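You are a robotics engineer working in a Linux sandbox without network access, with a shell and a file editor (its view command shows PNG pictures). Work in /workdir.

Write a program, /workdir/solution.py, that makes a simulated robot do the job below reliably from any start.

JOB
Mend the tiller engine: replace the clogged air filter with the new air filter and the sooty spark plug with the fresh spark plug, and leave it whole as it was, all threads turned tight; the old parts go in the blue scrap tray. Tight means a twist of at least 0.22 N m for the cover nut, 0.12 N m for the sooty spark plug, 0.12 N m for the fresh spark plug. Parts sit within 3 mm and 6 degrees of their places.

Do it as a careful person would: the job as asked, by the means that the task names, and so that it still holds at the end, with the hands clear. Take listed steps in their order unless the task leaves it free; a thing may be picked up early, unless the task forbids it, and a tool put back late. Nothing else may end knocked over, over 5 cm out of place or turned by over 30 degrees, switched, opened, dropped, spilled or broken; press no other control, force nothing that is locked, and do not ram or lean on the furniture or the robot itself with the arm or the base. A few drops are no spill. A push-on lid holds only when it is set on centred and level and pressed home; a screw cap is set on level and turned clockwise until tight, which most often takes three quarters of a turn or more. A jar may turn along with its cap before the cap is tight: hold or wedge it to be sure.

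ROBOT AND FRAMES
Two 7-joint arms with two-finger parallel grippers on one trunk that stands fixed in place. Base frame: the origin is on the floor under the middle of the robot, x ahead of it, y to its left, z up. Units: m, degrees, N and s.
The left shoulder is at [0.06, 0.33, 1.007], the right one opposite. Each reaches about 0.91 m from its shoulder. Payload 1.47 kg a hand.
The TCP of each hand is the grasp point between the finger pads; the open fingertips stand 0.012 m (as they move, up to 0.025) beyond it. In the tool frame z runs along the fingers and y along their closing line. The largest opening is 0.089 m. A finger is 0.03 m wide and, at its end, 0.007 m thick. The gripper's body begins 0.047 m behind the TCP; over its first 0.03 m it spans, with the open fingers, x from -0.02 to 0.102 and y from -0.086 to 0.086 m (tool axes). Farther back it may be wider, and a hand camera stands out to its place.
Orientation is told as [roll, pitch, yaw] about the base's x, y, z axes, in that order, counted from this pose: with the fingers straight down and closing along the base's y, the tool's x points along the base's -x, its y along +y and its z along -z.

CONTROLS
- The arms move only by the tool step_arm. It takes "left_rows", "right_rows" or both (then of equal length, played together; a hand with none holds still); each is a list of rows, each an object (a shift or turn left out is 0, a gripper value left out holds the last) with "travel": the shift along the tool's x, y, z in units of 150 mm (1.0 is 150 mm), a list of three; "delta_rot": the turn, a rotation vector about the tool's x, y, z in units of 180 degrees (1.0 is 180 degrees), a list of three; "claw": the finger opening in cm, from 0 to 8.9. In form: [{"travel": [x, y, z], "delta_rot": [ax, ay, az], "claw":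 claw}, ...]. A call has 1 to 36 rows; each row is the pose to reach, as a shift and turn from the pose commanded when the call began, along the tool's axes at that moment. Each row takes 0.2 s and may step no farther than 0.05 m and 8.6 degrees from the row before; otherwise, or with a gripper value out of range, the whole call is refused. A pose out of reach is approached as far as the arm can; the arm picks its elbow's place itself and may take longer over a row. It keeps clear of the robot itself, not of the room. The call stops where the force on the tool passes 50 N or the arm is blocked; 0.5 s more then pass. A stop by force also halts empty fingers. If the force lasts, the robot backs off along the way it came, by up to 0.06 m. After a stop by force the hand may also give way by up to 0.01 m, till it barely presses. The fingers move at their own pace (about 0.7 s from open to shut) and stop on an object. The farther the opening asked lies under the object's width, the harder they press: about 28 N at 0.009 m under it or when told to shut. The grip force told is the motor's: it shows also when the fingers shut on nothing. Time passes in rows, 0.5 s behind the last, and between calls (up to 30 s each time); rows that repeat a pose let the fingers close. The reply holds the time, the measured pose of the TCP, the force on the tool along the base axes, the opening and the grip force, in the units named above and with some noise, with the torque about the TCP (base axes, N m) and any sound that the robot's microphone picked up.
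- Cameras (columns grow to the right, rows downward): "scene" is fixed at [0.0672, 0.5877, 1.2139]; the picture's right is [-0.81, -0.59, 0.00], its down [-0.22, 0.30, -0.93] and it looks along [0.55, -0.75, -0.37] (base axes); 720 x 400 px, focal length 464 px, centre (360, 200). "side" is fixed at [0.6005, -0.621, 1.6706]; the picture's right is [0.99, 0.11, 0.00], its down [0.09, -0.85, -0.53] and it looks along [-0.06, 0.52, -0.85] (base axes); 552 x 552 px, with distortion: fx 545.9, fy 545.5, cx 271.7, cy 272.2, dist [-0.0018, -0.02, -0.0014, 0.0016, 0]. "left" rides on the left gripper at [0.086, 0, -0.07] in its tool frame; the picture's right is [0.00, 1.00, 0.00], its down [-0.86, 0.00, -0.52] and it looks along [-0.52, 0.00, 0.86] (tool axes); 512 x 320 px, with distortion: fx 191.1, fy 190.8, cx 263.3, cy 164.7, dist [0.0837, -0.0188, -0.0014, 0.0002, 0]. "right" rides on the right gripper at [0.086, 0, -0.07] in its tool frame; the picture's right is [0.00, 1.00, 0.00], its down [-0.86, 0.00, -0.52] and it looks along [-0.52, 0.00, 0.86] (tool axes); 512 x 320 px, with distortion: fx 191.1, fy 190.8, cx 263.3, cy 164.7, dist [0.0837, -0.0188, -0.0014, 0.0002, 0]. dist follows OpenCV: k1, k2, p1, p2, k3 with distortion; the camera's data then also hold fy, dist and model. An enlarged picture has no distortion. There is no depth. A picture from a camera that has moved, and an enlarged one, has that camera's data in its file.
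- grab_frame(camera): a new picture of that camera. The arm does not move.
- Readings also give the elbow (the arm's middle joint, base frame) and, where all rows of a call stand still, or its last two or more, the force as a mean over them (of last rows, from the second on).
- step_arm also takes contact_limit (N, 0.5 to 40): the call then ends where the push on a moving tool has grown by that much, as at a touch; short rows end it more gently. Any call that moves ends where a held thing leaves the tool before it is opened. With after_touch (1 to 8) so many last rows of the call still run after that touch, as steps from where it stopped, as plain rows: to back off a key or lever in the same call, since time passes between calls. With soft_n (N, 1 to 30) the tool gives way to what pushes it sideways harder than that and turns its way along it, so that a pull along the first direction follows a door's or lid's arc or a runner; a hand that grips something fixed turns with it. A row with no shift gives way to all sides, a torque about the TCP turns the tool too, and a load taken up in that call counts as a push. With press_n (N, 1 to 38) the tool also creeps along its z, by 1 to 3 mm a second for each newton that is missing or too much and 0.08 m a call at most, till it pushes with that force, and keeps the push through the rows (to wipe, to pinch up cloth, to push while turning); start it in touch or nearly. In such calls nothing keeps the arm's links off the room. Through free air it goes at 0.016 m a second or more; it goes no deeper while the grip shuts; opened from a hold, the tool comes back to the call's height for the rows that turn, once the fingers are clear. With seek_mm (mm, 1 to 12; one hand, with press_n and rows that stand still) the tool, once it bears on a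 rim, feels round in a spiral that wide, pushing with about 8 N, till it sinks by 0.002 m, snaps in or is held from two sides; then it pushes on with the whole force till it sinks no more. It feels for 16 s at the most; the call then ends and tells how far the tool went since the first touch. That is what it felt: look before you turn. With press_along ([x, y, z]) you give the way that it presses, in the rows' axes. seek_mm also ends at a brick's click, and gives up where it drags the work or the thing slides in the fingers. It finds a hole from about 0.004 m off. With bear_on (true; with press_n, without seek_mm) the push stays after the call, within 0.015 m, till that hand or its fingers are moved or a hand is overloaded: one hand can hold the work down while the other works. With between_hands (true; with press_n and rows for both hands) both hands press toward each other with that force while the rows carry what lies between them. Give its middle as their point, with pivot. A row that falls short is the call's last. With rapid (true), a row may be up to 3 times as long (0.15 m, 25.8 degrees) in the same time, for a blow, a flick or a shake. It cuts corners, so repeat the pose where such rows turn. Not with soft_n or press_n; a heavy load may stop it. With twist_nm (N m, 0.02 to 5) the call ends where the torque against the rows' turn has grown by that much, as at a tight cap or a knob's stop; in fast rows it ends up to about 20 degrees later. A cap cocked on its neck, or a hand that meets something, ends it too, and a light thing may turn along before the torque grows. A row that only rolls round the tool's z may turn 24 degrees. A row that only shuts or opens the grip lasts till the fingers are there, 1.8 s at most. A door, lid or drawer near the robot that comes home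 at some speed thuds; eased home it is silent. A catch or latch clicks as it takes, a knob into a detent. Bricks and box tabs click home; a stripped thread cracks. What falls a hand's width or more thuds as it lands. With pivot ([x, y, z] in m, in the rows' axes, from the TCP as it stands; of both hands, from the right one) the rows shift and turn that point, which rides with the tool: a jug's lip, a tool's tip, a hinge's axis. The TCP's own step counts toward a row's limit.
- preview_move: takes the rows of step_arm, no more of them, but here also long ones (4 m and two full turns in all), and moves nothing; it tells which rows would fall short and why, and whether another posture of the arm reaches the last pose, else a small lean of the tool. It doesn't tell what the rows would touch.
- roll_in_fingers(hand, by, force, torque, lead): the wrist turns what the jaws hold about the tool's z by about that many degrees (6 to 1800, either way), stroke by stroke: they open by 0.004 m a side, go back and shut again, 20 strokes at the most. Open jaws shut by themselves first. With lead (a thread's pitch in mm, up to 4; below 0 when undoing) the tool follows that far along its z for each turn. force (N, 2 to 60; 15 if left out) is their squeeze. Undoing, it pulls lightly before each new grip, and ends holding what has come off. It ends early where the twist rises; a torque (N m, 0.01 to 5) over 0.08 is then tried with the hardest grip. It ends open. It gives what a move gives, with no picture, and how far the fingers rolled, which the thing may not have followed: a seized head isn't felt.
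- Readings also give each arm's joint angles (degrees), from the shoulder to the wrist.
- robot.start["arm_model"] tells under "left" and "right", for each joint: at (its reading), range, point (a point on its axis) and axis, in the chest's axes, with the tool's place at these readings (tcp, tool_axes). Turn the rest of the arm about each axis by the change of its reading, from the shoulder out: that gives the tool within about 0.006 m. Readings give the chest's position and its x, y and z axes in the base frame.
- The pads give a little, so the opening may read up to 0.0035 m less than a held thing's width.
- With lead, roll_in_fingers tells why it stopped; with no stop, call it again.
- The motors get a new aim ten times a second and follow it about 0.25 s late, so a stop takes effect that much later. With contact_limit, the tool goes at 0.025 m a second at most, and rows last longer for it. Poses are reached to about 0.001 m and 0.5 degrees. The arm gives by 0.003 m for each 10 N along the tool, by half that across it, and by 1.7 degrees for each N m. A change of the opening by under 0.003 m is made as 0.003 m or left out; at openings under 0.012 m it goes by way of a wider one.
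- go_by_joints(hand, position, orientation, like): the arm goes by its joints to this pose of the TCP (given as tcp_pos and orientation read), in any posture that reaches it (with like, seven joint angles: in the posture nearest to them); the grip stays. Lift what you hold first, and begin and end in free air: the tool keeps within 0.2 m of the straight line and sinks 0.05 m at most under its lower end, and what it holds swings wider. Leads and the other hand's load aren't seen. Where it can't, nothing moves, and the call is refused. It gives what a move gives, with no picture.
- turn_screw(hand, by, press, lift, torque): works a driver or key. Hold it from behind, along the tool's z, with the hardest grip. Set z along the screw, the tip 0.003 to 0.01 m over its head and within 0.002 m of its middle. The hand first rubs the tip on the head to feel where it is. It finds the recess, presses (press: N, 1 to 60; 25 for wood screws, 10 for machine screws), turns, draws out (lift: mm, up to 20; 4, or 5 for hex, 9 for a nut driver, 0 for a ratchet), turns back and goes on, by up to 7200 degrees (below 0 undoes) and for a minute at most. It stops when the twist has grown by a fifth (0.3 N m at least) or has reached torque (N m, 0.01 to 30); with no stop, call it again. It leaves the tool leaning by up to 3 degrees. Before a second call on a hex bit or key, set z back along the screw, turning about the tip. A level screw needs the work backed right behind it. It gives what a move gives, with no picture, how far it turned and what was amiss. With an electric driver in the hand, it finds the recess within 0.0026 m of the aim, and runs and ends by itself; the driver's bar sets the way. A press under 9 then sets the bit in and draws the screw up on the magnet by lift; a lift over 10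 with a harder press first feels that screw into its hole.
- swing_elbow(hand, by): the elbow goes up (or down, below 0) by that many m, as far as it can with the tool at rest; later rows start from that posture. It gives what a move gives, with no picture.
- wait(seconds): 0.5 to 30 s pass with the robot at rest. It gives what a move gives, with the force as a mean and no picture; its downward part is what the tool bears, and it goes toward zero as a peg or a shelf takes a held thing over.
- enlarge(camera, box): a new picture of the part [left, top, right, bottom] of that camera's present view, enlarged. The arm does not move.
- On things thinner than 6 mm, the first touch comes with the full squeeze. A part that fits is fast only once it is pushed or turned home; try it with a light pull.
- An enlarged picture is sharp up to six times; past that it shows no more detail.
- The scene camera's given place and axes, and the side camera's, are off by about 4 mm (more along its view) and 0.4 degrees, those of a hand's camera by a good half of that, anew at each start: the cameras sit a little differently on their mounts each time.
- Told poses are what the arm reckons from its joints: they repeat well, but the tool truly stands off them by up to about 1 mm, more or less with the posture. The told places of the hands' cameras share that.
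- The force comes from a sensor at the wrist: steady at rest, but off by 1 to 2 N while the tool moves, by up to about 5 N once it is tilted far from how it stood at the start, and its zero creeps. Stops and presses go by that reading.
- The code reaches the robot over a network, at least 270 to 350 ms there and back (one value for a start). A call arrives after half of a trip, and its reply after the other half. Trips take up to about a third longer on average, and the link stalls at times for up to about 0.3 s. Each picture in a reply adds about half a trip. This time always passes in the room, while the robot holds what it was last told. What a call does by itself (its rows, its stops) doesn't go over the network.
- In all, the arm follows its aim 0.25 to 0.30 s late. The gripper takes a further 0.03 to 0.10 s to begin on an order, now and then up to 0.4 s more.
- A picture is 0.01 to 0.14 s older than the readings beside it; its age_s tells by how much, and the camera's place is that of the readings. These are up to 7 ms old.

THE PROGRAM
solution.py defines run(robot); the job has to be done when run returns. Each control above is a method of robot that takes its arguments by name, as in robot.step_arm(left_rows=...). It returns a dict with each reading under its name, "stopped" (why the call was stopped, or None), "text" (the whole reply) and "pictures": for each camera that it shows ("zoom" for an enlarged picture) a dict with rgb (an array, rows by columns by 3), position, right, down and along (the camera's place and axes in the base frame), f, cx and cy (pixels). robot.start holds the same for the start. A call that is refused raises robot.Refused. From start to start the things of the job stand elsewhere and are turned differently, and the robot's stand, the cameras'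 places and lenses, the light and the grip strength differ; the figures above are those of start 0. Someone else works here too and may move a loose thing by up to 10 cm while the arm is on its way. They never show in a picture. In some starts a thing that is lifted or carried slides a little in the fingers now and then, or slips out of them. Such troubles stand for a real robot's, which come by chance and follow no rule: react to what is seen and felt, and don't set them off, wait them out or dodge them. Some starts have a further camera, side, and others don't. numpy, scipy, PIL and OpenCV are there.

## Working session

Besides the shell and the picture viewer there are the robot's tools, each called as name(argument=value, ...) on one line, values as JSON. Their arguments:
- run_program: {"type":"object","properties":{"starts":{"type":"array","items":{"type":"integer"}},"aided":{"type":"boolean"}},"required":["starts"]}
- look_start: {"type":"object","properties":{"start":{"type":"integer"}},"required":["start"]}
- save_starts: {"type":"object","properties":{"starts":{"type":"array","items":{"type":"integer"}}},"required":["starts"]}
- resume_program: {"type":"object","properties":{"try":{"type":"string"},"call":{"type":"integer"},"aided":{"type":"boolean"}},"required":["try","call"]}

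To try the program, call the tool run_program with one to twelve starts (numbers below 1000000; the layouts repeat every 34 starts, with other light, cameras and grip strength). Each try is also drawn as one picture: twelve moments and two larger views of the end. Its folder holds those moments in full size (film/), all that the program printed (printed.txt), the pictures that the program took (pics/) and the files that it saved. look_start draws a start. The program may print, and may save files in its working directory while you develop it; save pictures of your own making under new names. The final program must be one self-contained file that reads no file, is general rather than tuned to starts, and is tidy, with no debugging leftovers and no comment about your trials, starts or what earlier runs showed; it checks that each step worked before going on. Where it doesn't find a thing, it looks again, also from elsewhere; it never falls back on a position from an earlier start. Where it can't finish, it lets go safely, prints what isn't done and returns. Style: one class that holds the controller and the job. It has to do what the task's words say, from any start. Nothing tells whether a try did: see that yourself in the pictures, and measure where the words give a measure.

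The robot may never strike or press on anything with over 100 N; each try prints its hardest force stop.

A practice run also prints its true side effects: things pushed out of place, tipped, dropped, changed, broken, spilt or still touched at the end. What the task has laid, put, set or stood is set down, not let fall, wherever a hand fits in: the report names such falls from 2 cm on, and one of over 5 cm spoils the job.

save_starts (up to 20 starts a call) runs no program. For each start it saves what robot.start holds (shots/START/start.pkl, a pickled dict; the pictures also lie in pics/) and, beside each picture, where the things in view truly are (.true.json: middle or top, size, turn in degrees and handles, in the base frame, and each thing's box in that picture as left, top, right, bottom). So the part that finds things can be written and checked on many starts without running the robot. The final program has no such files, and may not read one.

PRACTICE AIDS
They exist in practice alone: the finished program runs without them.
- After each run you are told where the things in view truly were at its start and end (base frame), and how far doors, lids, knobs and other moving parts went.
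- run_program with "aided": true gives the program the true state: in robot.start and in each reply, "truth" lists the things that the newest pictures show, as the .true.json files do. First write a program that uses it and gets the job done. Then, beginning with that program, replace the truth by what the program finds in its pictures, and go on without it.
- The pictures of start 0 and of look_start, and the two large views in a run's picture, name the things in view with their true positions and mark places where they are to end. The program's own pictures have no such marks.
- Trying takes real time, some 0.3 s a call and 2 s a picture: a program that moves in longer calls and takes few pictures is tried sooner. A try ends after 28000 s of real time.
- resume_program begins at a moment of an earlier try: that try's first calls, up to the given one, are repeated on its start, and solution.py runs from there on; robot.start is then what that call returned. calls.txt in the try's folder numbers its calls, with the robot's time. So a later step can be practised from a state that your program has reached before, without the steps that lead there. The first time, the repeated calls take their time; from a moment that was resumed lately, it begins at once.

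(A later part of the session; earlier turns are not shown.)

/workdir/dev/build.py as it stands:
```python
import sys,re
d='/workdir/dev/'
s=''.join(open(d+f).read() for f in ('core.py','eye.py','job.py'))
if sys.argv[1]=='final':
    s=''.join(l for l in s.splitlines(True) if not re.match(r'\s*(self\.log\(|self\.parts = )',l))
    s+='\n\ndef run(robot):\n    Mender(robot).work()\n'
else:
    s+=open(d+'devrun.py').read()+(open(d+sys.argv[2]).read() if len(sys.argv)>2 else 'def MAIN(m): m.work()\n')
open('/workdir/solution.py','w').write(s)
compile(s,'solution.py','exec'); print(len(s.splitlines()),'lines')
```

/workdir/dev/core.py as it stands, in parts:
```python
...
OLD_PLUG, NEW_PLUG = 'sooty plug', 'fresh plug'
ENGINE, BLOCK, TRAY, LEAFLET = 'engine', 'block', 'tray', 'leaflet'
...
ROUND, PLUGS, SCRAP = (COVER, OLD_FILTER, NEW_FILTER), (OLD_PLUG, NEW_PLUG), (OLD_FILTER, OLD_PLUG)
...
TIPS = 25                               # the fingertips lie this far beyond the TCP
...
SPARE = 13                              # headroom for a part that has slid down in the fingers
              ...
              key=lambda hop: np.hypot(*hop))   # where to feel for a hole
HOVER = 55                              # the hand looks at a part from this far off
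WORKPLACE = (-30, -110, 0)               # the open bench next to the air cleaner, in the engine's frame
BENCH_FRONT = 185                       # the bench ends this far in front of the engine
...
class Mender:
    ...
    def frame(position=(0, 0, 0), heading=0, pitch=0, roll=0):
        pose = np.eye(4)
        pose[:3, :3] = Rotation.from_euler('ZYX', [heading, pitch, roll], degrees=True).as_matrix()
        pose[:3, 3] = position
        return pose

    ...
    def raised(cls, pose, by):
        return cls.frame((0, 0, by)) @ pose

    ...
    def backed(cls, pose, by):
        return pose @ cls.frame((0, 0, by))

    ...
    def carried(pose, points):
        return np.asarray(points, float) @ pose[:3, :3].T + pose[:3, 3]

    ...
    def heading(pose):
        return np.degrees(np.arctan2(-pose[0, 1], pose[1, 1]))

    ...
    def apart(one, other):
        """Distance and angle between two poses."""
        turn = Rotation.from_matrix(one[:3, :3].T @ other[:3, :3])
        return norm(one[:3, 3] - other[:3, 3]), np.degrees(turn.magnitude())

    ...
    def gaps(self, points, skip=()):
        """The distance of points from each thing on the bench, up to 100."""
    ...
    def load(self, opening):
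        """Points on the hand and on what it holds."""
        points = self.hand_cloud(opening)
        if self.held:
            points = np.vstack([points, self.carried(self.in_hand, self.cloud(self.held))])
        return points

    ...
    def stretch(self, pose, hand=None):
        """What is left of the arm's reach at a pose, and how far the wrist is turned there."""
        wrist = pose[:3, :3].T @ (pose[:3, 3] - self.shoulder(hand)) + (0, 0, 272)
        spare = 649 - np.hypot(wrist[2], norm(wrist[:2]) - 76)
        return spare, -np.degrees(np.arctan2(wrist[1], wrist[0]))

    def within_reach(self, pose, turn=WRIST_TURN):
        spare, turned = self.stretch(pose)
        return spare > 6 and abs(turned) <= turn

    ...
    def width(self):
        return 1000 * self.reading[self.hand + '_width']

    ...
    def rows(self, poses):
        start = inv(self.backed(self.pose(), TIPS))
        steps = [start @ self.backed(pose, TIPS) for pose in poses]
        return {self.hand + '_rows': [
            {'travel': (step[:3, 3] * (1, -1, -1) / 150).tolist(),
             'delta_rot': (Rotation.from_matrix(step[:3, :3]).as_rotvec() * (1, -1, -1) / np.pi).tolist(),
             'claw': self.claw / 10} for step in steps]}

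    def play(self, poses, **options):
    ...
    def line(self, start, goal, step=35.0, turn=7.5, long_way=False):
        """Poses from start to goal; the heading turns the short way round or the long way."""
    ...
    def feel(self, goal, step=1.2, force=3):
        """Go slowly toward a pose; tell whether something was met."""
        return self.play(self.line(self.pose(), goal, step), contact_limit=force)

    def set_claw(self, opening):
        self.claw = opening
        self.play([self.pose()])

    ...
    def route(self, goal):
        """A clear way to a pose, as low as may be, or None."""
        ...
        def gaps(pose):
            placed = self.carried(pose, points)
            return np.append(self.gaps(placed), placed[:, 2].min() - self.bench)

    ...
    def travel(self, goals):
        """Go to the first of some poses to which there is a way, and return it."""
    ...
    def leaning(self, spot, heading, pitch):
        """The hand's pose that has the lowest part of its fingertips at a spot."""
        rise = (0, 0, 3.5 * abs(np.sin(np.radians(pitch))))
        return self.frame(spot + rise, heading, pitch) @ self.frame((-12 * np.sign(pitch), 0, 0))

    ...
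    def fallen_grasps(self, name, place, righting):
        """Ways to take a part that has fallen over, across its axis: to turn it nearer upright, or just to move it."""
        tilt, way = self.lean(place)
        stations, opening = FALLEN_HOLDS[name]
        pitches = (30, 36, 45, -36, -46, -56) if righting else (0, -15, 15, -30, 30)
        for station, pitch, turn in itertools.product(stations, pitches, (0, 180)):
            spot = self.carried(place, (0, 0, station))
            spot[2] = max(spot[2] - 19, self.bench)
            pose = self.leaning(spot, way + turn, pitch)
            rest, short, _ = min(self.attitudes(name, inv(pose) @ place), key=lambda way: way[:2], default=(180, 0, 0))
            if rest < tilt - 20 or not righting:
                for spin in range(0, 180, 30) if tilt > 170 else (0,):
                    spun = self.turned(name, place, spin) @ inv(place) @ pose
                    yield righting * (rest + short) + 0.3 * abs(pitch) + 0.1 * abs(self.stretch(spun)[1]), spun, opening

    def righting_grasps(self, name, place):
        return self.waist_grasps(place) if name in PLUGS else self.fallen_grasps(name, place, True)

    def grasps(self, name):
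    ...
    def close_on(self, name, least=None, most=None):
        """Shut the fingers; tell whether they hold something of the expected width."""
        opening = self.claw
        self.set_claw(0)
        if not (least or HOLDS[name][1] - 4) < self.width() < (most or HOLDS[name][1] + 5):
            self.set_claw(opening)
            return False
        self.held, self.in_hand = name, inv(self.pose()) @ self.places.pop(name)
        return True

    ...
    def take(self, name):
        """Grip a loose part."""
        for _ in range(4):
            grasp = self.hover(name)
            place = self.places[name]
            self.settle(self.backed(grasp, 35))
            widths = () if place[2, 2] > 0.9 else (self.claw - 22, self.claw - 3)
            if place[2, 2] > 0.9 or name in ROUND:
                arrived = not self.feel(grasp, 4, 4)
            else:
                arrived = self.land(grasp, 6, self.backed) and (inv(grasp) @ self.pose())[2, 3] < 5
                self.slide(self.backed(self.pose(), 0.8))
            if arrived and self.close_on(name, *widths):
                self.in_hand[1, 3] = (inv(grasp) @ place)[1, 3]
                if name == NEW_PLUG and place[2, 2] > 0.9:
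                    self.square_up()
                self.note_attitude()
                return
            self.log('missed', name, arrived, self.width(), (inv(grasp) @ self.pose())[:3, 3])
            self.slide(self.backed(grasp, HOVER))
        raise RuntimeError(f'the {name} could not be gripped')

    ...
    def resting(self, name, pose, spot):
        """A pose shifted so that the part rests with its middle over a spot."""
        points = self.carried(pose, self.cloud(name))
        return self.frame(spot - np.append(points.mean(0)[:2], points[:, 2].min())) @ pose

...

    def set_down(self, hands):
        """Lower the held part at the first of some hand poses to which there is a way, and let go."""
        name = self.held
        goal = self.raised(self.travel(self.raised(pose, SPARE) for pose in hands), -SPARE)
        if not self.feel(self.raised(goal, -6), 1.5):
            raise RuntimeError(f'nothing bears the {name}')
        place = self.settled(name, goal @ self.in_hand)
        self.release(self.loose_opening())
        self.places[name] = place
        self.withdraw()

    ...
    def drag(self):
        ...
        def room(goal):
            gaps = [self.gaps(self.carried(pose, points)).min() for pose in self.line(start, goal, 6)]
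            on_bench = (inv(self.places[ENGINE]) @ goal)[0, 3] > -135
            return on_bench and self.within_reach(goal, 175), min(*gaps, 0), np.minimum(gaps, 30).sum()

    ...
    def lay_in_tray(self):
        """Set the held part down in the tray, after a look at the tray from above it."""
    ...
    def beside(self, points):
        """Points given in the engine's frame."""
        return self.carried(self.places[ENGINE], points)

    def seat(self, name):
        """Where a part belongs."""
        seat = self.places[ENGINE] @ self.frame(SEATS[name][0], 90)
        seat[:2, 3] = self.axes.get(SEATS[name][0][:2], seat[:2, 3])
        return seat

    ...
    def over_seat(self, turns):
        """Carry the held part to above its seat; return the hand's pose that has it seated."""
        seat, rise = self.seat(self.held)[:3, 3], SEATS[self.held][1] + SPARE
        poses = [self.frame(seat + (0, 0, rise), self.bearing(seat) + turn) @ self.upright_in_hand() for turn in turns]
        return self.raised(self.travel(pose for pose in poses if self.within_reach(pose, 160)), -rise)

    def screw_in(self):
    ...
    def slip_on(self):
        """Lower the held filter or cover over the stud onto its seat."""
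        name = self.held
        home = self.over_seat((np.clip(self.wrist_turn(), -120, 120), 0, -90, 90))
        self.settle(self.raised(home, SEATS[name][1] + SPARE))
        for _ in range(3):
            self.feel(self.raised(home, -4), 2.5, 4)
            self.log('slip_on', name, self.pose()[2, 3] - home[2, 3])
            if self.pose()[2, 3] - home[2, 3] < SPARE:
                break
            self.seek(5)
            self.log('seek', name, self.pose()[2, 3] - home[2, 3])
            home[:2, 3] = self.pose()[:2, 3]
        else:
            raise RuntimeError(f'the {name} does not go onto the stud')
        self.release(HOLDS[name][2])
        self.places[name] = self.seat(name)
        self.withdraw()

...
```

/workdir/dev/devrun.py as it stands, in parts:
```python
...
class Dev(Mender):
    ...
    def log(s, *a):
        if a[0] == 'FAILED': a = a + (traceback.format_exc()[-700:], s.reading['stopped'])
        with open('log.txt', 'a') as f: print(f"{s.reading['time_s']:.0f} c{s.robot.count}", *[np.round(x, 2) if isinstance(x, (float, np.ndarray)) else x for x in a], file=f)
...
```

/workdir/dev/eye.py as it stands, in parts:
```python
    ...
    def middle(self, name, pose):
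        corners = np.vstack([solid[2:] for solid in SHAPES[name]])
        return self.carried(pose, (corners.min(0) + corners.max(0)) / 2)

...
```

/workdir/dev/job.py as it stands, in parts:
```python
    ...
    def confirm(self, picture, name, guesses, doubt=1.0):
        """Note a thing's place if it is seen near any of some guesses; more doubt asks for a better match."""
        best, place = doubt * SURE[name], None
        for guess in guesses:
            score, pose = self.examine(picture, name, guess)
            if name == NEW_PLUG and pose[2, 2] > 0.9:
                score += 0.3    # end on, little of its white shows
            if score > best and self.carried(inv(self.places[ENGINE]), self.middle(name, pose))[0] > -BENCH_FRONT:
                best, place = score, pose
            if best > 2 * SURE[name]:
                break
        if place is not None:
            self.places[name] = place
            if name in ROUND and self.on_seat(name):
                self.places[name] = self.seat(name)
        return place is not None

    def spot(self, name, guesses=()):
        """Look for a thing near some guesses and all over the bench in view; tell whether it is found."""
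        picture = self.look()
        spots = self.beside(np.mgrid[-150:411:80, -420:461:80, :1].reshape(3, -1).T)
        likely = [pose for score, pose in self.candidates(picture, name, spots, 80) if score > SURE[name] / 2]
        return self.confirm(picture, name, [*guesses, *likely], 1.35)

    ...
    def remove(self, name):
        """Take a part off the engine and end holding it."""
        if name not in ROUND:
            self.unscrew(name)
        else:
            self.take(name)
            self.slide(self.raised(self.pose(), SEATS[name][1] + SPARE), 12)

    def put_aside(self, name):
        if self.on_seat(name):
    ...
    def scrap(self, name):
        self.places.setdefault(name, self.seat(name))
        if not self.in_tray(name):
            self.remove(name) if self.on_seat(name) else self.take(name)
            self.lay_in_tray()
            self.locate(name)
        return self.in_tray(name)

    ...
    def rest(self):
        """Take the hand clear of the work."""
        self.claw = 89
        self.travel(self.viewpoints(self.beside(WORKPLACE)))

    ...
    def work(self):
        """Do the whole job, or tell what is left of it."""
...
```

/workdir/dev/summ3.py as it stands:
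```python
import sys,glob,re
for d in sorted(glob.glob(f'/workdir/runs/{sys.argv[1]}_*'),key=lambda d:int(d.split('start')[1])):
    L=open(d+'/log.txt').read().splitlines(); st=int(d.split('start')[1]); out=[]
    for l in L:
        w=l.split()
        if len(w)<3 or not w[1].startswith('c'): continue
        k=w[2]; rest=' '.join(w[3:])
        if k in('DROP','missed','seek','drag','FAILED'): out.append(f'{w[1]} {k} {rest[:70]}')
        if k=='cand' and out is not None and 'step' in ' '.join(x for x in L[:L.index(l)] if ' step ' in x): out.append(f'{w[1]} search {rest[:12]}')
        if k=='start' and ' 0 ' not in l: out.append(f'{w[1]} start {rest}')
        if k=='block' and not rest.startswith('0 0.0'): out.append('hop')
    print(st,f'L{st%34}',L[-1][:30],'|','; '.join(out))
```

View /workdir/runs/027_start54/film.png

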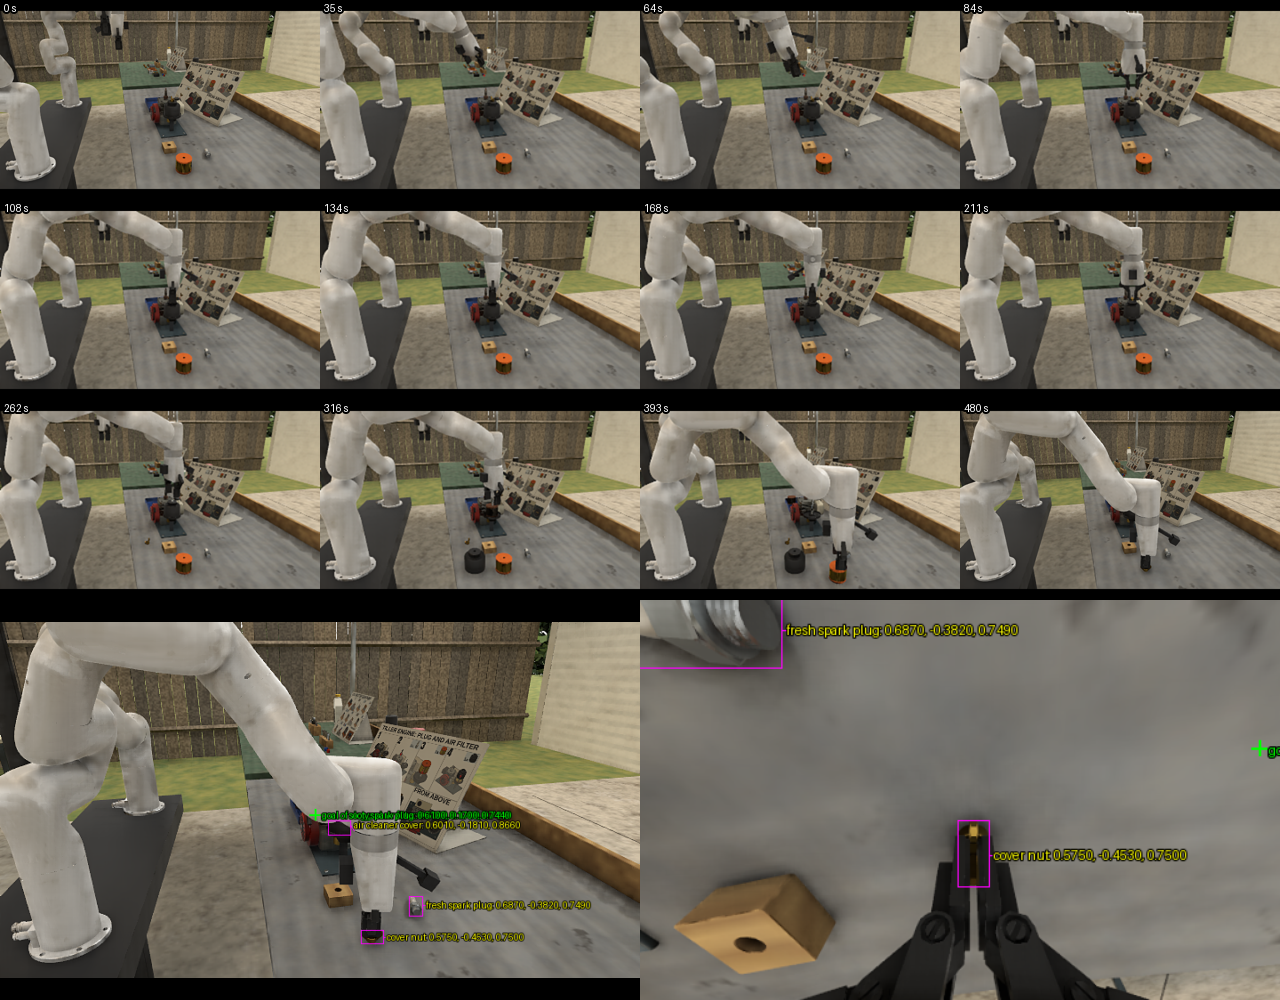

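```bash
cd /workdir/dev; cp core.py core_027.py; python - <<'E'
s=open('core.py').read()
def rep(a,b):
    global s
    assert s.count(a)==1,(s.count(a),a)
    s=s.replace(a,b)
rep("""        start = inv(self.backed(self.pose(), TIPS))
        steps = [start @ self.backed(pose, TIPS) for pose in poses]
        return {self.hand + '_rows': [
            {'travel': (step[:3, 3] * (1, -1, -1) / 150).tolist(),
             'delta_rot': (Rotation.from_matrix(step[:3, :3]).as_rotvec() * (1, -1, -1) / np.pi).tolist(),
             'claw': self.claw / 10} for step in steps]}
""","""        \"\"\"The controller's rows for some poses; a turn counts on past half a circle.\"\"\"
        start, rows, last = inv(self.backed(self.pose(), TIPS)), [], np.zeros(3)
        for pose in poses:
            step = start @ self.backed(pose, TIPS)
            turn = Rotation.from_matrix(step[:3, :3]).as_rotvec() / np.pi
            last = turn * (1 - 2 / norm(turn)) if norm(turn - last) > 1 and turn.any() else turn
            rows.append({'travel': (step[:3, 3] * (1, -1, -1) / 150).tolist(),
                         'delta_rot': (last * (1, -1, -1)).tolist(), 'claw': self.claw / 10})
        return {self.hand + '_rows': rows}
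""")
rep("""HOVER = 55  ""","""LOW = 40                                # parts are carried this high over the bench, where there is room
LANE = [(-125, -70, 0), (-125, 230, 0)]  # the way round the front of the engine, in its frame
HOVER = 55  """)
rep("""    def set_down(self, hands):""","""    def carry_low(self, hand, spots):
        \"\"\"Bring the held part low over the first of some spots that has room above it, the hand turned as in a pose.\"\"\"
        points, part = self.load(self.width()), hand @ self.in_hand
        lows = (self.resting(self.held, part, np.append(spot[:2], self.bench + LOW)) @ inv(self.in_hand) for spot in spots)
        for low in lows:
            column = self.line(hand @ self.frame(inv(hand)[:3, :3] @ np.append((low - hand)[:2, 3], 0)), low, 25)
            if (self.within_reach(low, 170) and self.over_bench(low[:3, 3], 50)
                    and self.gaps(np.vstack([self.carried(pose, points) for pose in column])).min() > 12):
                poses = self.route(low)
                if poses:
                    return self.follow(poses)

    def gates(self, toward):
        \"\"\"Spots round the held part's seat, the nearest ones on the way to a point first.\"\"\"
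        seat = self.seat(self.held)[:3, 3]
        spots = [seat + radius * self.frame(heading=way)[:3, 0] for radius in range(90, 151, 15) for way in range(0, 360, 20)]
        return sorted(spots, key=lambda spot: 2 * norm(spot - seat) + norm((spot - toward)[:2]))

    def set_down(self, hands):""")
rep("""    def seat(self, name):""","""    def over_bench(self, point, margin=0):
        return self.carried(inv(self.places[ENGINE]), point)[0] > margin - BENCH_FRONT

    def seat(self, name):""")
rep("""            on_bench = (inv(self.places[ENGINE]) @ goal)[0, 3] > -135
            return on_bench and self.within_reach(goal, 175),""","""            return self.over_bench(goal[:3, 3], 50) and self.within_reach(goal, 175),""")
rep("""        return self.raised(self.travel(pose for pose in poses if self.within_reach(pose, 160)), -rise)
""","""        poses = [pose for pose in poses if self.within_reach(pose, 160)]
        if poses and norm((self.pose()[:3, 3] - seat)[:2]) > 110:
            self.carry_low(poses[0], self.gates(self.pose()[:3, 3]))
        return self.raised(self.travel(poses), -rise)
""")
rep("""        for _ in range(3):
            self.feel(self.raised(home, -4), 2.5, 4)
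            self.log('slip_on', name, self.pose()[2, 3] - home[2, 3])
            if self.pose()[2, 3] - home[2, 3] < SPARE:
                break
""","""        for room in (2.5, 2.5, SPARE, SPARE):
            self.feel(self.raised(home, -4), 2.5, 4)
            self.log('slip_on', name, self.pose()[2, 3] - home[2, 3])
            if self.pose()[2, 3] - home[2, 3] < room:
                break
""")
rep("""            widths = () if place[2, 2] > 0.9 else (self.claw - 22, self.claw - 3)""","""            widths = () if place[2, 2] > 0.9 else (max(self.claw - 26, 4), self.claw - 1)""")
rep("""        pitches = (30, 36, 45, -36, -46, -56) if righting else (0, -15, 15, -30, 30)
""","""        pitches = (30, 36, 45, -36, -46, -56) if righting else (0, -15, 15, -30, 30, -46, 46)
""")
rep("""0.1 * abs(self.stretch(spun)[1]), spun, opening
""","""0.1 * abs(self.stretch(spun)[1]), spun, opening
            if name in ROUND and abs(tilt - 90) < 5 and not righting:
                spot[:2] = self.middle(name, place)[:2]
                yield 20 + 0.3 * abs(pitch), self.leaning(spot, way + turn + 90, pitch), opening
""")
rep("""        self.set_claw(0)
        if not (least""","""        self.set_claw(0)
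        self.log('  shut', self.width())
        if not (least""")
open('core.py','w').write(s)
s=open('job.py').read()
rep("""self.carried(inv(self.places[ENGINE]), self.middle(name, pose))[0] > -BENCH_FRONT:""","""self.over_bench(self.middle(name, pose)):""")
rep("""        \"\"\"Take a part off the engine and end holding it.\"\"\"""","""        \"\"\"Take a part off the engine and end holding it low beside it.\"\"\"""")
rep("""SEATS[name][1] + SPARE), 12)
""","""SEATS[name][1] + SPARE), 12)
        self.carry_low(self.pose(), self.gates(self.places[TRAY][:3, 3] if name == OLD_PLUG else self.beside((0, -300, 0))))
""")
rep("""            self.lay_in_tray()
""","""            for spot in LANE if self.carried(inv(self.places[ENGINE]), self.pose()[:3, 3])[1] < 0 else ():
                self.carry_low(self.pose(), self.beside([spot]))
            self.lay_in_tray()
""")
open('job.py','w').write(s)
E
cat > m_slip.py <<'E'
def MAIN(m):
    import random
    rng = random.Random(int(m.robot.start['pictures']['right']['rgb'].sum()))
    armed = {'n': 0}
    follow = Dev.follow
    def slipping(s, poses):
        if s.held and armed['n'] > 0:
            last = s.pose()
            for k, pose in enumerate(poses[:34]):
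                armed['left'] -= s.apart(last, pose)[0]; last = pose
                if armed['left'] < 0:
                    armed['n'] -= 1
                    rows = s.rows(poses[:k + 1] + [poses[min(k + 1, len(poses) - 1)]])
                    for row in rows[s.hand + '_rows'][max(k - 1, 0):]: row['claw'] = min(s.width() + 12, 89) / 10
                    s.reading = s.robot.step_arm(**rows); name, s.held = s.held, None
                    s.claw = min(s.width(), 89)
                    raise InterruptedError(name)
        follow(s, poses)
    Dev.follow = slipping
    do = Dev.do
    def armed_do(s, step, name):
        armed.update(n=1, left=rng.uniform(30, 480) + (rng.random() < 0.5) * 500 * (name == NEW_PLUG))
        try: do(s, step, name)
        finally: armed['n'] = 0
    Dev.do = armed_do
    m.work()
E
python - <<'E'
s=open('summ3.py').read()
s=s.replace("""        if k=='cand' and""","""        if k=='slip_on' and float(w[-1])>2.5: out.append(f'{w[1]} slip_on {w[-1]}')
        if k=='cand' and""").replace("out.append(f'{w[1]} search {rest[:12]}')","out.append('S')").replace("""f'{w[1]} {k} {rest[:70]}')""","""f'{w[1]} {k} '+re.sub(r'\\.\\d*','',rest)[:48])""")
open('summ3.py','w').write(s)
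E
python build.py dev m_slip.py
```

```text
1435 lines
```

```bash
cd /workdir/dev; python - <<'E'
s=open('core.py').read()
def rep(a,b):
    global s
    assert s.count(a)==1,(s.count(a),a)
    s=s.replace(a,b)
a=s.index("    def carry_low("); b=s.index("    def gates(")
s=s[:a]+'''    def carry_low(self, hand, spots):
        """Bring the held part low over the first of some spots with room above it, the hand turned as in a pose."""
        points, part = self.load(self.width()), hand @ self.in_hand
        for spot in spots:
            low = self.resting(self.held, part, np.append(spot[:2], self.bench + LOW)) @ inv(self.in_hand)
            if self.within_reach(low, 170) and self.over_bench(low[:3, 3], 50):
                column = self.line(self.raised(low, hand[2, 3] - low[2, 3]), low, 25)
                room = self.gaps(np.vstack([self.carried(pose, points) for pose in column])).min()
                poses = room > 12 and self.route(low)
                if poses:
                    self.log('low', self.held, self.carried(inv(self.places[ENGINE]), spot).round(), round(max(p[2, 3] for p in poses) - low[2, 3]))
                    self.follow(poses)
                    return

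    def pass_engine(self):
        """Carry the held part low round the front of the engine, the camera ahead."""
        for spot in self.beside(LANE):
            self.carry_low(self.frame(heading=90 - self.heading(self.pose())) @ self.pose(), [spot])

'''+s[b:]
open('core.py','w').write(s)
s=open('job.py').read()
rep("""            for spot in LANE if self.carried(inv(self.places[ENGINE]), self.pose()[:3, 3])[1] < 0 else ():
                self.carry_low(self.pose(), self.beside([spot]))
""","""            if self.pose()[1, 3] < self.places[ENGINE][1, 3]:
                self.pass_engine()
""")
open('job.py','w').write(s)
E
python build.py dev
```

```text
1417 lines
```

run_program(starts=[36], aided=true)

```text
start 36: the program ran to its end; ended at 943 s after 540 calls; force stops 0; side effects: none; picture: runs/028_start36/film.png
truly, at the start (base frame, m): new air filter middle [0.735, -0.227, 0.764], turned 100.0 degrees; air cleaner cover middle [0.6, -0.132, 0.865], turned -90.0 degrees; fresh spark plug middle [0.706, -0.149, 0.749], turned -75.0 degrees; cover nut middle [0.6, -0.132, 0.909], turned -90.0 degrees; sooty spark plug middle [0.6, -0.012, 0.895], turned -90.0 degrees; blue scrap tray top [0.61, 0.22, 0.744], turned -90.0 degrees
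truly, at the end (base frame, m): new air filter middle [0.6, -0.133, 0.856], turned 113.0 degrees; air cleaner cover middle [0.601, -0.132, 0.865], turned -81.0 degrees; fresh spark plug middle [0.6, -0.012, 0.895], turned -60.0 degrees; cover nut middle [0.6, -0.132, 0.909], turned 124.0 degrees; clogged air filter middle [0.643, 0.165, 0.768], turned -59.0 degrees; sooty spark plug middle [0.587, 0.217, 0.753], turned 119.0 degrees; blue scrap tray top [0.61, 0.22, 0.744], turned -90.0 degrees
The engine is mended.
```

```bash
cd /workdir; grep -vE "rests|see |cand|shut" runs/028_start36/log.txt | cut -c1-150; cd dev; python build.py dev m_slip.py
```

```text
16 c6 engine right [ 597.92 -132.1   740.  ] 0.1
57 c31 calibrated -0.2 [0.9  0.41 0.  ] [ 1.26 -0.28 -0.2 ]
61 c41 step 0 cover nut
88 c52 knob 159.1
223 c141 free cover nut 1880.56 [ 600.02 -132.45]
223 c142 low cover nut [ -20. -118.  159.] 160
239 c150 step 1 cover
255 c159 low cover [ 16. -89.  92.] 164
268 c167 step 2 clogged filter
285 c177 low clogged filter [-44. -78.  92.] 164
288 c179 low clogged filter [-125.  -70.    0.] 50
292 c181 low clogged filter [-125.  230.    0.] 75
313 c193 step 3 new filter
336 c208 low new filter [ 53. -91.  92.] 0
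348 c212 slip_on new filter 27.4
368 c213 seek new filter -0.28
369 c214 slip_on new filter 0.02
371 c218 step 4 cover
387 c229 low cover [-52. -91.  92.] 25
408 c238 slip_on cover 0.2
411 c242 step 5 cover nut
424 c251 low cover nut [ -20. -118.  159.] 0
441 c260 start cover nut 0 6.2
592 c345 tighten -5.11 [0.   0.25 0.29 0.27 0.26 0.4  0.31 0.47] 16.8
592 c345 tight cover nut 2032.31
594 c347 step 6 sooty plug
697 c404 free sooty plug 2069.29 [600.2  -12.38]
697 c405 low sooty plug [-66. 237. 123.] 124
719 c417 step 7 fresh plug
780 c453 level [   0.   36.  -26.  126.   93.   94. -158.] [0.269, -0.3519, 1.218]
787 c458 block 0 0.0 1.54
795 c465 block -1 1.73 1.59
805 c472 block -1 -1.73 10.79
811 c476 back [ 44.  13. -38. 119.  10.  51. -67.] [0.158, -0.2821, 1.284]
827 c487 low fresh plug [-114.   24.  123.] 50
842 c492 start fresh plug 0 6.3
936 c536 tighten -1.2 [0.   0.21 0.21 0.22 0.2  0.44] 20.8
936 c536 tight fresh plug 1792.17
942 c540 END
1442 lines
```

run_program(starts=[36,39,55,41,42,43,44,49,50,51,52,54], aided=true)

```text
start 36: the program ran to its end; ended at 622 s after 368 calls; force stops 0; side effects: none; picture: runs/029_start36/film.png
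truly, at the start (base frame, m): new air filter middle [0.735, -0.227, 0.764], turned 100.0 degrees; air cleaner cover middle [0.6, -0.132, 0.865], turned -90.0 degrees; fresh spark plug middle [0.706, -0.149, 0.749], turned -75.0 degrees; cover nut middle [0.6, -0.132, 0.909], turned -90.0 degrees; sooty spark plug middle [0.6, -0.012, 0.895], turned -90.0 degrees; blue scrap tray top [0.61, 0.22, 0.744], turned -90.0 degrees
truly, at the end (base frame, m): new air filter middle [0.601, -0.132, 0.856], turned -10.0 degrees; air cleaner cover middle [0.6, -0.132, 0.866], turned -11.0 degrees; fresh spark plug middle [0.707, -0.149, 0.749], turned -75.0 degrees; cover nut middle [0.591, -0.406, 0.748], turned 81.0 degrees; clogged air filter middle [0.646, 0.169, 0.768], turned -63.0 degrees; sooty spark plug middle [0.6, -0.012, 0.895], turned -90.0 degrees; blue scrap tray top [0.61, 0.22, 0.744], turned -90.0 degrees
Stopped: the cover nut is never where it was seen.
Not done: fit the cover nut.
Not done: scrap the sooty plug.
Not done: fit the fresh plug.

start 39: the program ran to its end; ended at 373 s after 207 calls; force stops 0; side effects: te filter old was dropped, not set down; picture: runs/029_start39/film.png
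truly, at the start (base frame, m): new air filter middle [0.569, -0.28, 0.764], turned -43.0 degrees; air cleaner cover middle [0.7, -0.232, 0.865], turned -90.0 degrees; fresh spark plug middle [0.711, -0.316, 0.749], turned -14.0 degrees; cover nut middle [0.7, -0.232, 0.909], turned -90.0 degrees; sooty spark plug middle [0.7, -0.112, 0.895], turned -90.0 degrees; blue scrap tray top [0.71, 0.12, 0.744], turned -90.0 degrees
truly, at the end (base frame, m): new air filter middle [0.569, -0.28, 0.764], turned -43.0 degrees; air cleaner cover middle [0.576, -0.497, 0.773], turned -120.0 degrees; fresh spark plug middle [0.711, -0.316, 0.749], turned -15.0 degrees; cover nut middle [0.696, -0.37, 0.747], turned 9.0 degrees; clogged air filter middle [0.833, -0.657, 0.768], turned -152.0 degrees; sooty spark plug middle [0.7, -0.112, 0.895], turned -90.0 degrees; blue scrap tray top [0.71, 0.12, 0.744], turned -90.0 degrees
Stopped: no way to take the clogged filter.
Not done: scrap the clogged filter.
Not done: fit the new filter.
Not done: fit the cover.
Not done: fit the cover nut.
Not done: scrap the sooty plug.
Not done: fit the fresh plug.

start 55: the program ran to its end; ended at 439 s after 261 calls; force stops 0; side effects: none; picture: runs/029_start55/film.png
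truly, at the start (base frame, m): new air filter middle [0.757, -0.249, 0.764], turned 121.0 degrees; air cleaner cover middle [0.6, -0.132, 0.865], turned -90.0 degrees; fresh spark plug middle [0.486, -0.098, 0.749], turned -7.0 degrees; cover nut middle [0.6, -0.132, 0.909], turned -90.0 degrees; sooty spark plug middle [0.6, -0.012, 0.895], turned -90.0 degrees; blue scrap tray top [0.61, 0.22, 0.744], turned -90.0 degrees
truly, at the end (base frame, m): 
Stopped: the new filter is never where it was seen.
Not done: fit the new filter.
Not done: fit the cover.
Not done: fit the cover nut.
Not done: scrap the sooty plug.
Not done: fit the fresh plug.

start 41: the program ran to its end; ended at 370 s after 191 calls; force stops 0; side effects: te cover on the floor; picture: runs/029_start41/film.png
truly, at the start (base frame, m): new air filter middle [0.646, -0.163, 0.764], turned 65.0 degrees; air cleaner cover middle [0.6, -0.032, 0.865], turned -90.0 degrees; fresh spark plug middle [0.682, -0.086, 0.749], turned -62.0 degrees; cover nut middle [0.6, -0.032, 0.909], turned -90.0 degrees; sooty spark plug middle [0.6, 0.088, 0.895], turned -90.0 degrees; blue scrap tray top [0.61, 0.32, 0.744], turned -90.0 degrees
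truly, at the end (base frame, m): new air filter middle [0.646, -0.163, 0.764], turned 65.0 degrees; air cleaner cover middle [0.128, -0.27, 0.033], turned 84.0 degrees; fresh spark plug middle [0.682, -0.086, 0.749], turned -62.0 degrees; cover nut middle [0.598, -0.302, 0.75], turned 174.0 degrees; clogged air filter middle [0.6, -0.032, 0.856], turned -90.0 degrees; sooty spark plug middle [0.6, 0.088, 0.895], turned -90.0 degrees; blue scrap tray top [0.61, 0.32, 0.744], turned -90.0 degrees
Stopped: the cover is nowhere to be seen.
Not done: put aside the cover.
Not done: scrap the clogged filter.
Not done: fit the new filter.
Not done: fit the cover.
Not done: fit the cover nut.
Not done: scrap the sooty plug.
Not done: fit the fresh plug.

start 42: the program ran to its end; ended at 997 s after 528 calls; force stops 0; side effects: none; picture: runs/029_start42/film.png
truly, at the start (base frame, m): new air filter middle [0.766, -0.09, 0.764], turned -17.0 degrees; air cleaner cover middle [0.6, -0.032, 0.865], turned -90.0 degrees; fresh spark plug middle [0.478, -0.197, 0.749], turned -136.0 degrees; cover nut middle [0.6, -0.032, 0.909], turned -90.0 degrees; sooty spark plug middle [0.6, 0.088, 0.895], turned -90.0 degrees; blue scrap tray top [0.61, 0.32, 0.744], turned -90.0 degrees
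truly, at the end (base frame, m): new air filter middle [0.6, -0.031, 0.856], turned -6.0 degrees; air cleaner cover middle [0.599, -0.033, 0.865], turned -3.0 degrees; fresh spark plug middle [0.478, -0.197, 0.749], turned -136.0 degrees; cover nut middle [0.6, -0.032, 0.909], turned 83.0 degrees; clogged air filter middle [0.625, 0.26, 0.768], turned 142.0 degrees; sooty spark plug middle [0.594, -0.294, 0.749], turned -10.0 degrees; blue scrap tray top [0.61, 0.32, 0.744], turned -90.0 degrees
Stopped: no clear way for the hand.
Not done: scrap the sooty plug.
Not done: fit the fresh plug.

start 43: the program ran to its end; ended at 383 s after 193 calls; force stops 0; side effects: none; picture: runs/029_start43/film.png
truly, at the start (base frame, m): new air filter middle [0.657, -0.174, 0.764], turned -148.0 degrees; air cleaner cover middle [0.6, -0.032, 0.865], turned -90.0 degrees; fresh spark plug middle [0.447, -0.149, 0.749], turned -110.0 degrees; cover nut middle [0.6, -0.032, 0.909], turned -90.0 degrees; sooty spark plug middle [0.6, 0.088, 0.895], turned -90.0 degrees; blue scrap tray top [0.61, 0.32, 0.744], turned -90.0 degrees
truly, at the end (base frame, m): new air filter middle [0.657, -0.174, 0.764], turned -148.0 degrees; air cleaner cover middle [0.6, -0.032, 0.866], turned -88.0 degrees; fresh spark plug middle [0.447, -0.149, 0.749], turned -110.0 degrees; cover nut middle [0.591, -0.285, 0.75], turned 177.0 degrees; sooty spark plug middle [0.6, 0.088, 0.895], turned -90.0 degrees; blue scrap tray top [0.61, 0.32, 0.744], turned -90.0 degrees
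Stopped: the cover is nowhere to be seen.
Not done: put aside the cover.
Not done: scrap the clogged filter.
Not done: fit the new filter.
Not done: fit the cover.
Not done: fit the cover nut.
Not done: scrap the sooty plug.
Not done: fit the fresh plug.

start 44: the program ran to its end; ended at 550 s after 288 calls; force stops 0; side effects: none; picture: runs/029_start44/film.png
truly, at the start (base frame, m): new air filter middle [0.638, -0.231, 0.764], turned -66.0 degrees; air cleaner cover middle [0.6, -0.132, 0.865], turned -90.0 degrees; fresh spark plug middle [0.472, -0.241, 0.749], turned -20.0 degrees; cover nut middle [0.6, -0.132, 0.909], turned -90.0 degrees; sooty spark plug middle [0.6, -0.012, 0.895], turned -90.0 degrees; blue scrap tray top [0.61, 0.22, 0.744], turned -90.0 degrees
truly, at the end (base frame, m): new air filter middle [0.601, -0.133, 0.856], turned -61.0 degrees; air cleaner cover middle [1.091, -0.74, 0.777], turned 152.0 degrees; fresh spark plug middle [0.472, -0.239, 0.749], turned -25.0 degrees; cover nut middle [0.591, -0.263, 0.75], turned -51.0 degrees; clogged air filter middle [0.643, 0.163, 0.768], turned -117.0 degrees; sooty spark plug middle [0.6, -0.012, 0.895], turned -90.0 degrees; blue scrap tray top [0.61, 0.22, 0.744], turned -90.0 degrees
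Stopped: the cover is nowhere to be seen.
Not done: fit the cover.
Not done: fit the cover nut.
Not done: scrap the sooty plug.
Not done: fit the fresh plug.

start 49: the program ran to its end; ended at 383 s after 196 calls; force stops 0; side effects: none; picture: runs/029_start49/film.png
truly, at the start (base frame, m): new air filter middle [0.733, -0.224, 0.764], turned -171.0 degrees; air cleaner cover middle [0.6, -0.132, 0.865], turned -90.0 degrees; fresh spark plug middle [0.699, -0.31, 0.749], turned -160.0 degrees; cover nut middle [0.6, -0.132, 0.909], turned -90.0 degrees; sooty spark plug middle [0.6, -0.012, 0.895], turned -90.0 degrees; blue scrap tray top [0.61, 0.22, 0.744], turned -90.0 degrees
truly, at the end (base frame, m): new air filter middle [0.769, -0.199, 0.764], turned -148.0 degrees; air cleaner cover middle [0.735, -0.256, 0.773], turned -109.0 degrees; fresh spark plug middle [0.695, -0.311, 0.749], turned -138.0 degrees; cover nut middle [0.613, -0.205, 0.75], turned -24.0 degrees; clogged air filter middle [0.6, -0.132, 0.856], turned -90.0 degrees; sooty spark plug middle [0.6, -0.012, 0.895], turned -90.0 degrees; blue scrap tray top [0.61, 0.22, 0.744], turned -90.0 degrees
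Stopped: the cover is nowhere to be seen.
Not done: put aside the cover.
Not done: scrap the clogged filter.
Not done: fit the new filter.
Not done: fit the cover.
Not done: fit the cover nut.
Not done: scrap the sooty plug.
Not done: fit the fresh plug.

start 50: the program ran to its end; ended at 1002 s after 559 calls; force stops 0; side effects: none; picture: runs/029_start50/film.png
truly, at the start (base frame, m): new air filter middle [0.621, -0.276, 0.764], turned 94.0 degrees; air cleaner cover middle [0.6, -0.032, 0.865], turned -90.0 degrees; fresh spark plug middle [0.468, -0.1, 0.749], turned 18.0 degrees; cover nut middle [0.6, -0.032, 0.909], turned -90.0 degrees; sooty spark plug middle [0.6, 0.088, 0.895], turned -90.0 degrees; blue scrap tray top [0.61, 0.32, 0.744], turned -90.0 degrees
truly, at the end (base frame, m): new air filter middle [0.601, -0.032, 0.856], turned -169.0 degrees; air cleaner cover middle [0.6, -0.033, 0.865], turned -93.0 degrees; fresh spark plug middle [0.468, -0.1, 0.749], turned 20.0 degrees; cover nut middle [0.6, -0.032, 0.909], turned -99.0 degrees; clogged air filter middle [0.623, 0.261, 0.768], turned 7.0 degrees; sooty spark plug middle [0.598, -0.301, 0.749], turned 106.0 degrees; blue scrap tray top [0.61, 0.32, 0.744], turned -90.0 degrees
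Stopped: no clear way for the hand.
Not done: scrap the sooty plug.
Not done: fit the fresh plug.

start 51: the program ran to its end; ended at 471 s after 260 calls; force stops 0; side effects: te filter on the floor; picture: runs/029_start51/film.png
truly, at the start (base frame, m): new air filter middle [0.462, -0.052, 0.764], turned 173.0 degrees; air cleaner cover middle [0.6, -0.082, 0.865], turned -90.0 degrees; fresh spark plug middle [0.699, -0.204, 0.749], turned -95.0 degrees; cover nut middle [0.6, -0.082, 0.909], turned -90.0 degrees; sooty spark plug middle [0.6, 0.038, 0.895], turned -90.0 degrees; blue scrap tray top [0.61, 0.27, 0.744], turned -90.0 degrees
truly, at the end (base frame, m): new air filter middle [1.638, -6.017, 0.027], turned 97.0 degrees; air cleaner cover middle [0.591, -0.352, 0.773], turned -120.0 degrees; fresh spark plug middle [0.699, -0.204, 0.749], turned -95.0 degrees; cover nut middle [0.636, -0.199, 0.75], turned -62.0 degrees; clogged air filter middle [0.643, 0.207, 0.768], turned -146.0 degrees; sooty spark plug middle [0.6, 0.038, 0.895], turned -90.0 degrees; blue scrap tray top [0.61, 0.27, 0.744], turned -90.0 degrees
Stopped: the new filter is nowhere to be seen.
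Not done: fit the new filter.
Not done: fit the cover.
Not done: fit the cover nut.
Not done: scrap the sooty plug.
Not done: fit the fresh plug.

start 52: the program ran to its end; ended at 417 s after 225 calls; force stops 0; side effects: none; picture: runs/029_start52/film.png
truly, at the start (base frame, m): new air filter middle [0.486, -0.061, 0.764], turned -45.0 degrees; air cleaner cover middle [0.6, -0.032, 0.865], turned -90.0 degrees; fresh spark plug middle [0.679, -0.264, 0.749], turned -65.0 degrees; cover nut middle [0.6, -0.032, 0.909], turned -90.0 degrees; sooty spark plug middle [0.6, 0.088, 0.895], turned -90.0 degrees; blue scrap tray top [0.61, 0.32, 0.744], turned -90.0 degrees
truly, at the end (base frame, m): new air filter middle [0.486, -0.061, 0.764], turned -45.0 degrees; air cleaner cover middle [0.611, -0.06, 0.89], turned -96.0 degrees; fresh spark plug middle [0.679, -0.264, 0.749], turned -65.0 degrees; cover nut middle [0.624, -0.152, 0.75], turned -6.0 degrees; clogged air filter middle [0.6, -0.031, 0.856], turned -92.0 degrees; sooty spark plug middle [0.6, 0.088, 0.895], turned -90.0 degrees; blue scrap tray top [0.61, 0.32, 0.744], turned -90.0 degrees
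Stopped: the clogged filter is nowhere to be seen.
Not done: scrap the clogged filter.
Not done: fit the new filter.
Not done: fit the cover.
Not done: fit the cover nut.
Not done: scrap the sooty plug.
Not done: fit the fresh plug.

start 54: the program ran to its end; ended at 555 s after 324 calls; force stops 0; side effects: none; picture: runs/029_start54/film.png
truly, at the start (base frame, m): new air filter middle [0.569, -0.447, 0.764], turned -48.0 degrees; air cleaner cover middle [0.6, -0.182, 0.865], turned -90.0 degrees; fresh spark plug middle [0.687, -0.382, 0.749], turned 164.0 degrees; cover nut middle [0.6, -0.182, 0.909], turned -90.0 degrees; sooty spark plug middle [0.6, -0.062, 0.895], turned -90.0 degrees; blue scrap tray top [0.61, 0.17, 0.744], turned -90.0 degrees
truly, at the end (base frame, m): new air filter middle [0.6, -0.182, 0.856], turned 43.0 degrees; air cleaner cover middle [0.599, -0.183, 0.866], turned -1.0 degrees; fresh spark plug middle [0.687, -0.383, 0.749], turned 163.0 degrees; cover nut middle [0.594, -0.29, 0.75], turned -36.0 degrees; clogged air filter middle [0.61, 0.117, 0.768], turned -177.0 degrees; sooty spark plug middle [0.6, -0.062, 0.895], turned -90.0 degrees; blue scrap tray top [0.61, 0.17, 0.744], turned -90.0 degrees
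Stopped: no way to take the cover nut.
Not done: fit the cover nut.
Not done: scrap the sooty plug.
Not done: fit the fresh plug.
```

```bash
cd /workdir; python dev/summ3.py 029 | sed 's/DROP //g; s/; S/ S/g' | cut -c1-480
```

```text
36 L2 622 c368 END | c140 cover nut [ 579 -250 844] S; c160 cover [ 594 -372 780 ] S; c183 clogged filter [ 555 -211 829 ] S; c224 new filter [ 600 -132 944 ] S; c259 cover [ 502 -386 814] S S S S; c366 FAILED the cover nut is never where it was seen 439, in
39 L5 373 c207 END | c152 cover nut [ 721 -349 779 ] S; c165 cover [ 700 -232 918 ] S; c185 cover [ 573 -484 755 ] S; c200 clogged filter [ 718 -335 944] S; c205 FAILED no way to take the clogged filter utionpy", line
41 L7 369 c191 END | c128 cover nut [ 597 -301 752] S; c146 cover [ 554 -109 780 ] S S S S S S; c189 FAILED the cover is nowhere to be seen med_do
42 L8 996 c528 END | c138 cover nut [ 599 -276 757] S; c153 cover [ 583 -120 780 ] S; c171 clogged filter [ 584 -120 780 ] S; c210 new filter [ 660 -175 828] S S; c260 cover [ 473 -322 778] S; c299 cover nut [ 619 -163 774 ] S; c313 cover nut [ 616 -174 830 ] S; c487 sooty plug [508 165 840 ] S; c521 FAILED no clear way for the hand e)
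43 L9 383 c193 END | c132 cover nut [ 592 -302 804] S; c148 cover [595 -62 943 ] S S S S S S; c191 FAILED the cover is nowhere to be seen med_do
44 L10 550 c288 END | c136 cover nut [ 576 -263 812] S; c156 cover [ 570 -312 780 ] S; c179 clogged filter [ 554 -209 831 ] S; c216 new filter [ 637 -230 876 ] S; c252 cover [ 514 -301 853] S S S S S S; c286 FAILED the cover is nowhere to be seen med_do
49 L15 383 c196 END | c132 cover nut [ 622 -249 880] S; c152 cover [ 601 -339 804 ] S S S S S S; c194 FAILED the cover is nowhere to be seen med_do
50 L16 1002 c559 END | c146 cover nut [ 498 -260 780] S; c183 clogged filter [ 557 -116 831 ] S; c223 new filter [594 -61 944 ] S; c273 slip_on 27.7; c274 seek new filter -0; c293 slip_on 18.8; c294 seek cover -0; c313 cover nut [587 -54 919 ] S; c331 missed cover nut True 52 [ 0 0 -2]; c349 missed cover nut True 51 [ 0 -0 -1]; c531 sooty plug [531 213 821 ] S; c552 FAILED no clear way for the hand e)
51 L17 471 c260 END | c136 cover nut [ 620 -200 875] S; c152 cover [599 -80 918] S; c190 clogged filter [ 618 -185 780 ] S; c236 new filter [569 -82 944 ] S S S S S S; c258 FAILED the new filter is nowhere to be seen o
52 L18 417 c225 END | c129 cover nut [ 621 -150 780] S; c146 cover [ 615 -121 911 ] S S S S S S S S S S; c223 FAILED the clogged filter is nowhere to be seen
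54 L20 555 c324 END | c138 cover nut [ 598 -293 829] S; c153 cover [ 615 -270 910 ] S; c169 clogged filter [ 555 -259 845 ] S; c210 new filter [ 557 -290 829 ] S; c285 cover [ 476 -432 854 ] S; c322 FAILED no way to take the cover nut le "solutionpy", li
55 L21 438 c261 END | c143 cover [ 553 -290 779 ] S; c163 clogged filter [ 547 -181 879 ] S; c202 new filter [ 627 -142 942 ] S S S; c259 FAILED the new filter is never where it was seen 39, in
```

```bash
cd /workdir; cat > dev/tl.sh <<'E'
grep -v "rests" /workdir/runs/$1/log.txt | grep -E "^[0-9]+ c|preview" | awk -v a=$2 -v b=${3:-99999} '{c=substr($2,2)+0; if ($1=="preview:") c=l; l=c; if (c>=a && c<=b) print}' | sed -E 's/ +/ /g; s/\. / /g; s/\.\]/]/g; s/^[0-9]+ //' | cut -c1-150 | head -${4:-14}
E
for s in 43 49; do echo == $s; c=$(grep DROP runs/029_start$s/log.txt | tail -1 | awk '{print substr($2,2)}'); sh dev/tl.sh 029_start$s $c 999 12; done
```

```text
== 43
c148 DROP cover [595.28 -62.64 943.2 ]
c152 cand cover [1.67, 1.17, 1.0, 0.75]
c153 see cover 1.53 at [368 -53 778] h [133 -71] shift 12.8 err [232.2 21.5] yaw -88.0 tilt 0
c154 see cover 1.41 at [380 -42 778] h [133 115] shift 42.1 err [220.3 9.8] yaw -88.0 tilt 0
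c155 see cover 1.49 at [368 -53 778] h [ 133 -170] shift 46.3 err [231.9 20.5] yaw -88.0 tilt 0
c156 see cover 0.14 at [ 652 -158 773] h [180 -90] shift 6.7 err [-52.5 125.5] yaw -88.0 tilt 0
c159 cand cover [1.34, 1.08, 0.82, 0.62]
c160 see cover 1.41 at [ 376 -141 778] h [133 121] shift 36.3 err [224.3 108.8] yaw -88.0 tilt 0
c161 see cover 1.42 at [ 374 -141 778] h [133 127] shift 19.3 err [225.8 109.3] yaw -88.0 tilt 0
c162 see cover 0.18 at [ 642 -168 773] h [180 -90] shift 6.8 err [-42.3 136.4] yaw -88.0 tilt 0
c163 see cover 1.43 at [ 374 -141 778] h [133 126] shift 25.3 err [226 109.3] yaw -88.0 tilt 0
c166 cand cover [1.34, 0.88, 0.75, 0.7]
== 49
c152 DROP cover [ 601.15 -339.23 804.5 ]
c156 cand cover [1.14, 0.88, 0.87, 0.78]
c157 see cover 0.75 at [ 723 -267 776] h [ 90 -88] shift 6.9 err [11.7 11.3] yaw -109.0 tilt 180
c158 see cover 0.71 at [ 737 -255 778] h [133 22] shift 14.5 err [-2 -1.1] yaw -109.0 tilt 180
c159 see cover 1.38 at [ 380 -227 778] h [133 114] shift 20.8 err [354.7 -29.1] yaw -109.0 tilt 180
c160 see cover 1.08 at [ 370 -229 778] h [ 133 -152] shift 51.2 err [364.7 -26.5] yaw -109.0 tilt 180
c163 cand cover [1.63, 1.44, 1.06, 0.99]
c164 see cover 1.41 at [ 369 -326 776] h [ 90 179] shift 14.7 err [365.6 70 ] yaw -109.0 tilt 180
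c165 see cover 1.03 at [ 735 -254 774] h [180 -90] shift 5.7 err [ 0.1 -2.2] yaw -109.0 tilt 180
c166 see cover 0.88 at [ 713 -278 776] h [ 90 129] shift 3.7 err [21.9 22.1] yaw -109.0 tilt 180
c167 see cover 1.16 at [ 378 -336 778] h [133 -33] shift 43.0 err [357.4 79.7] yaw -109.0 tilt 180
c170 cand cover [1.63, 1.51, 0.81, 0.63]
```

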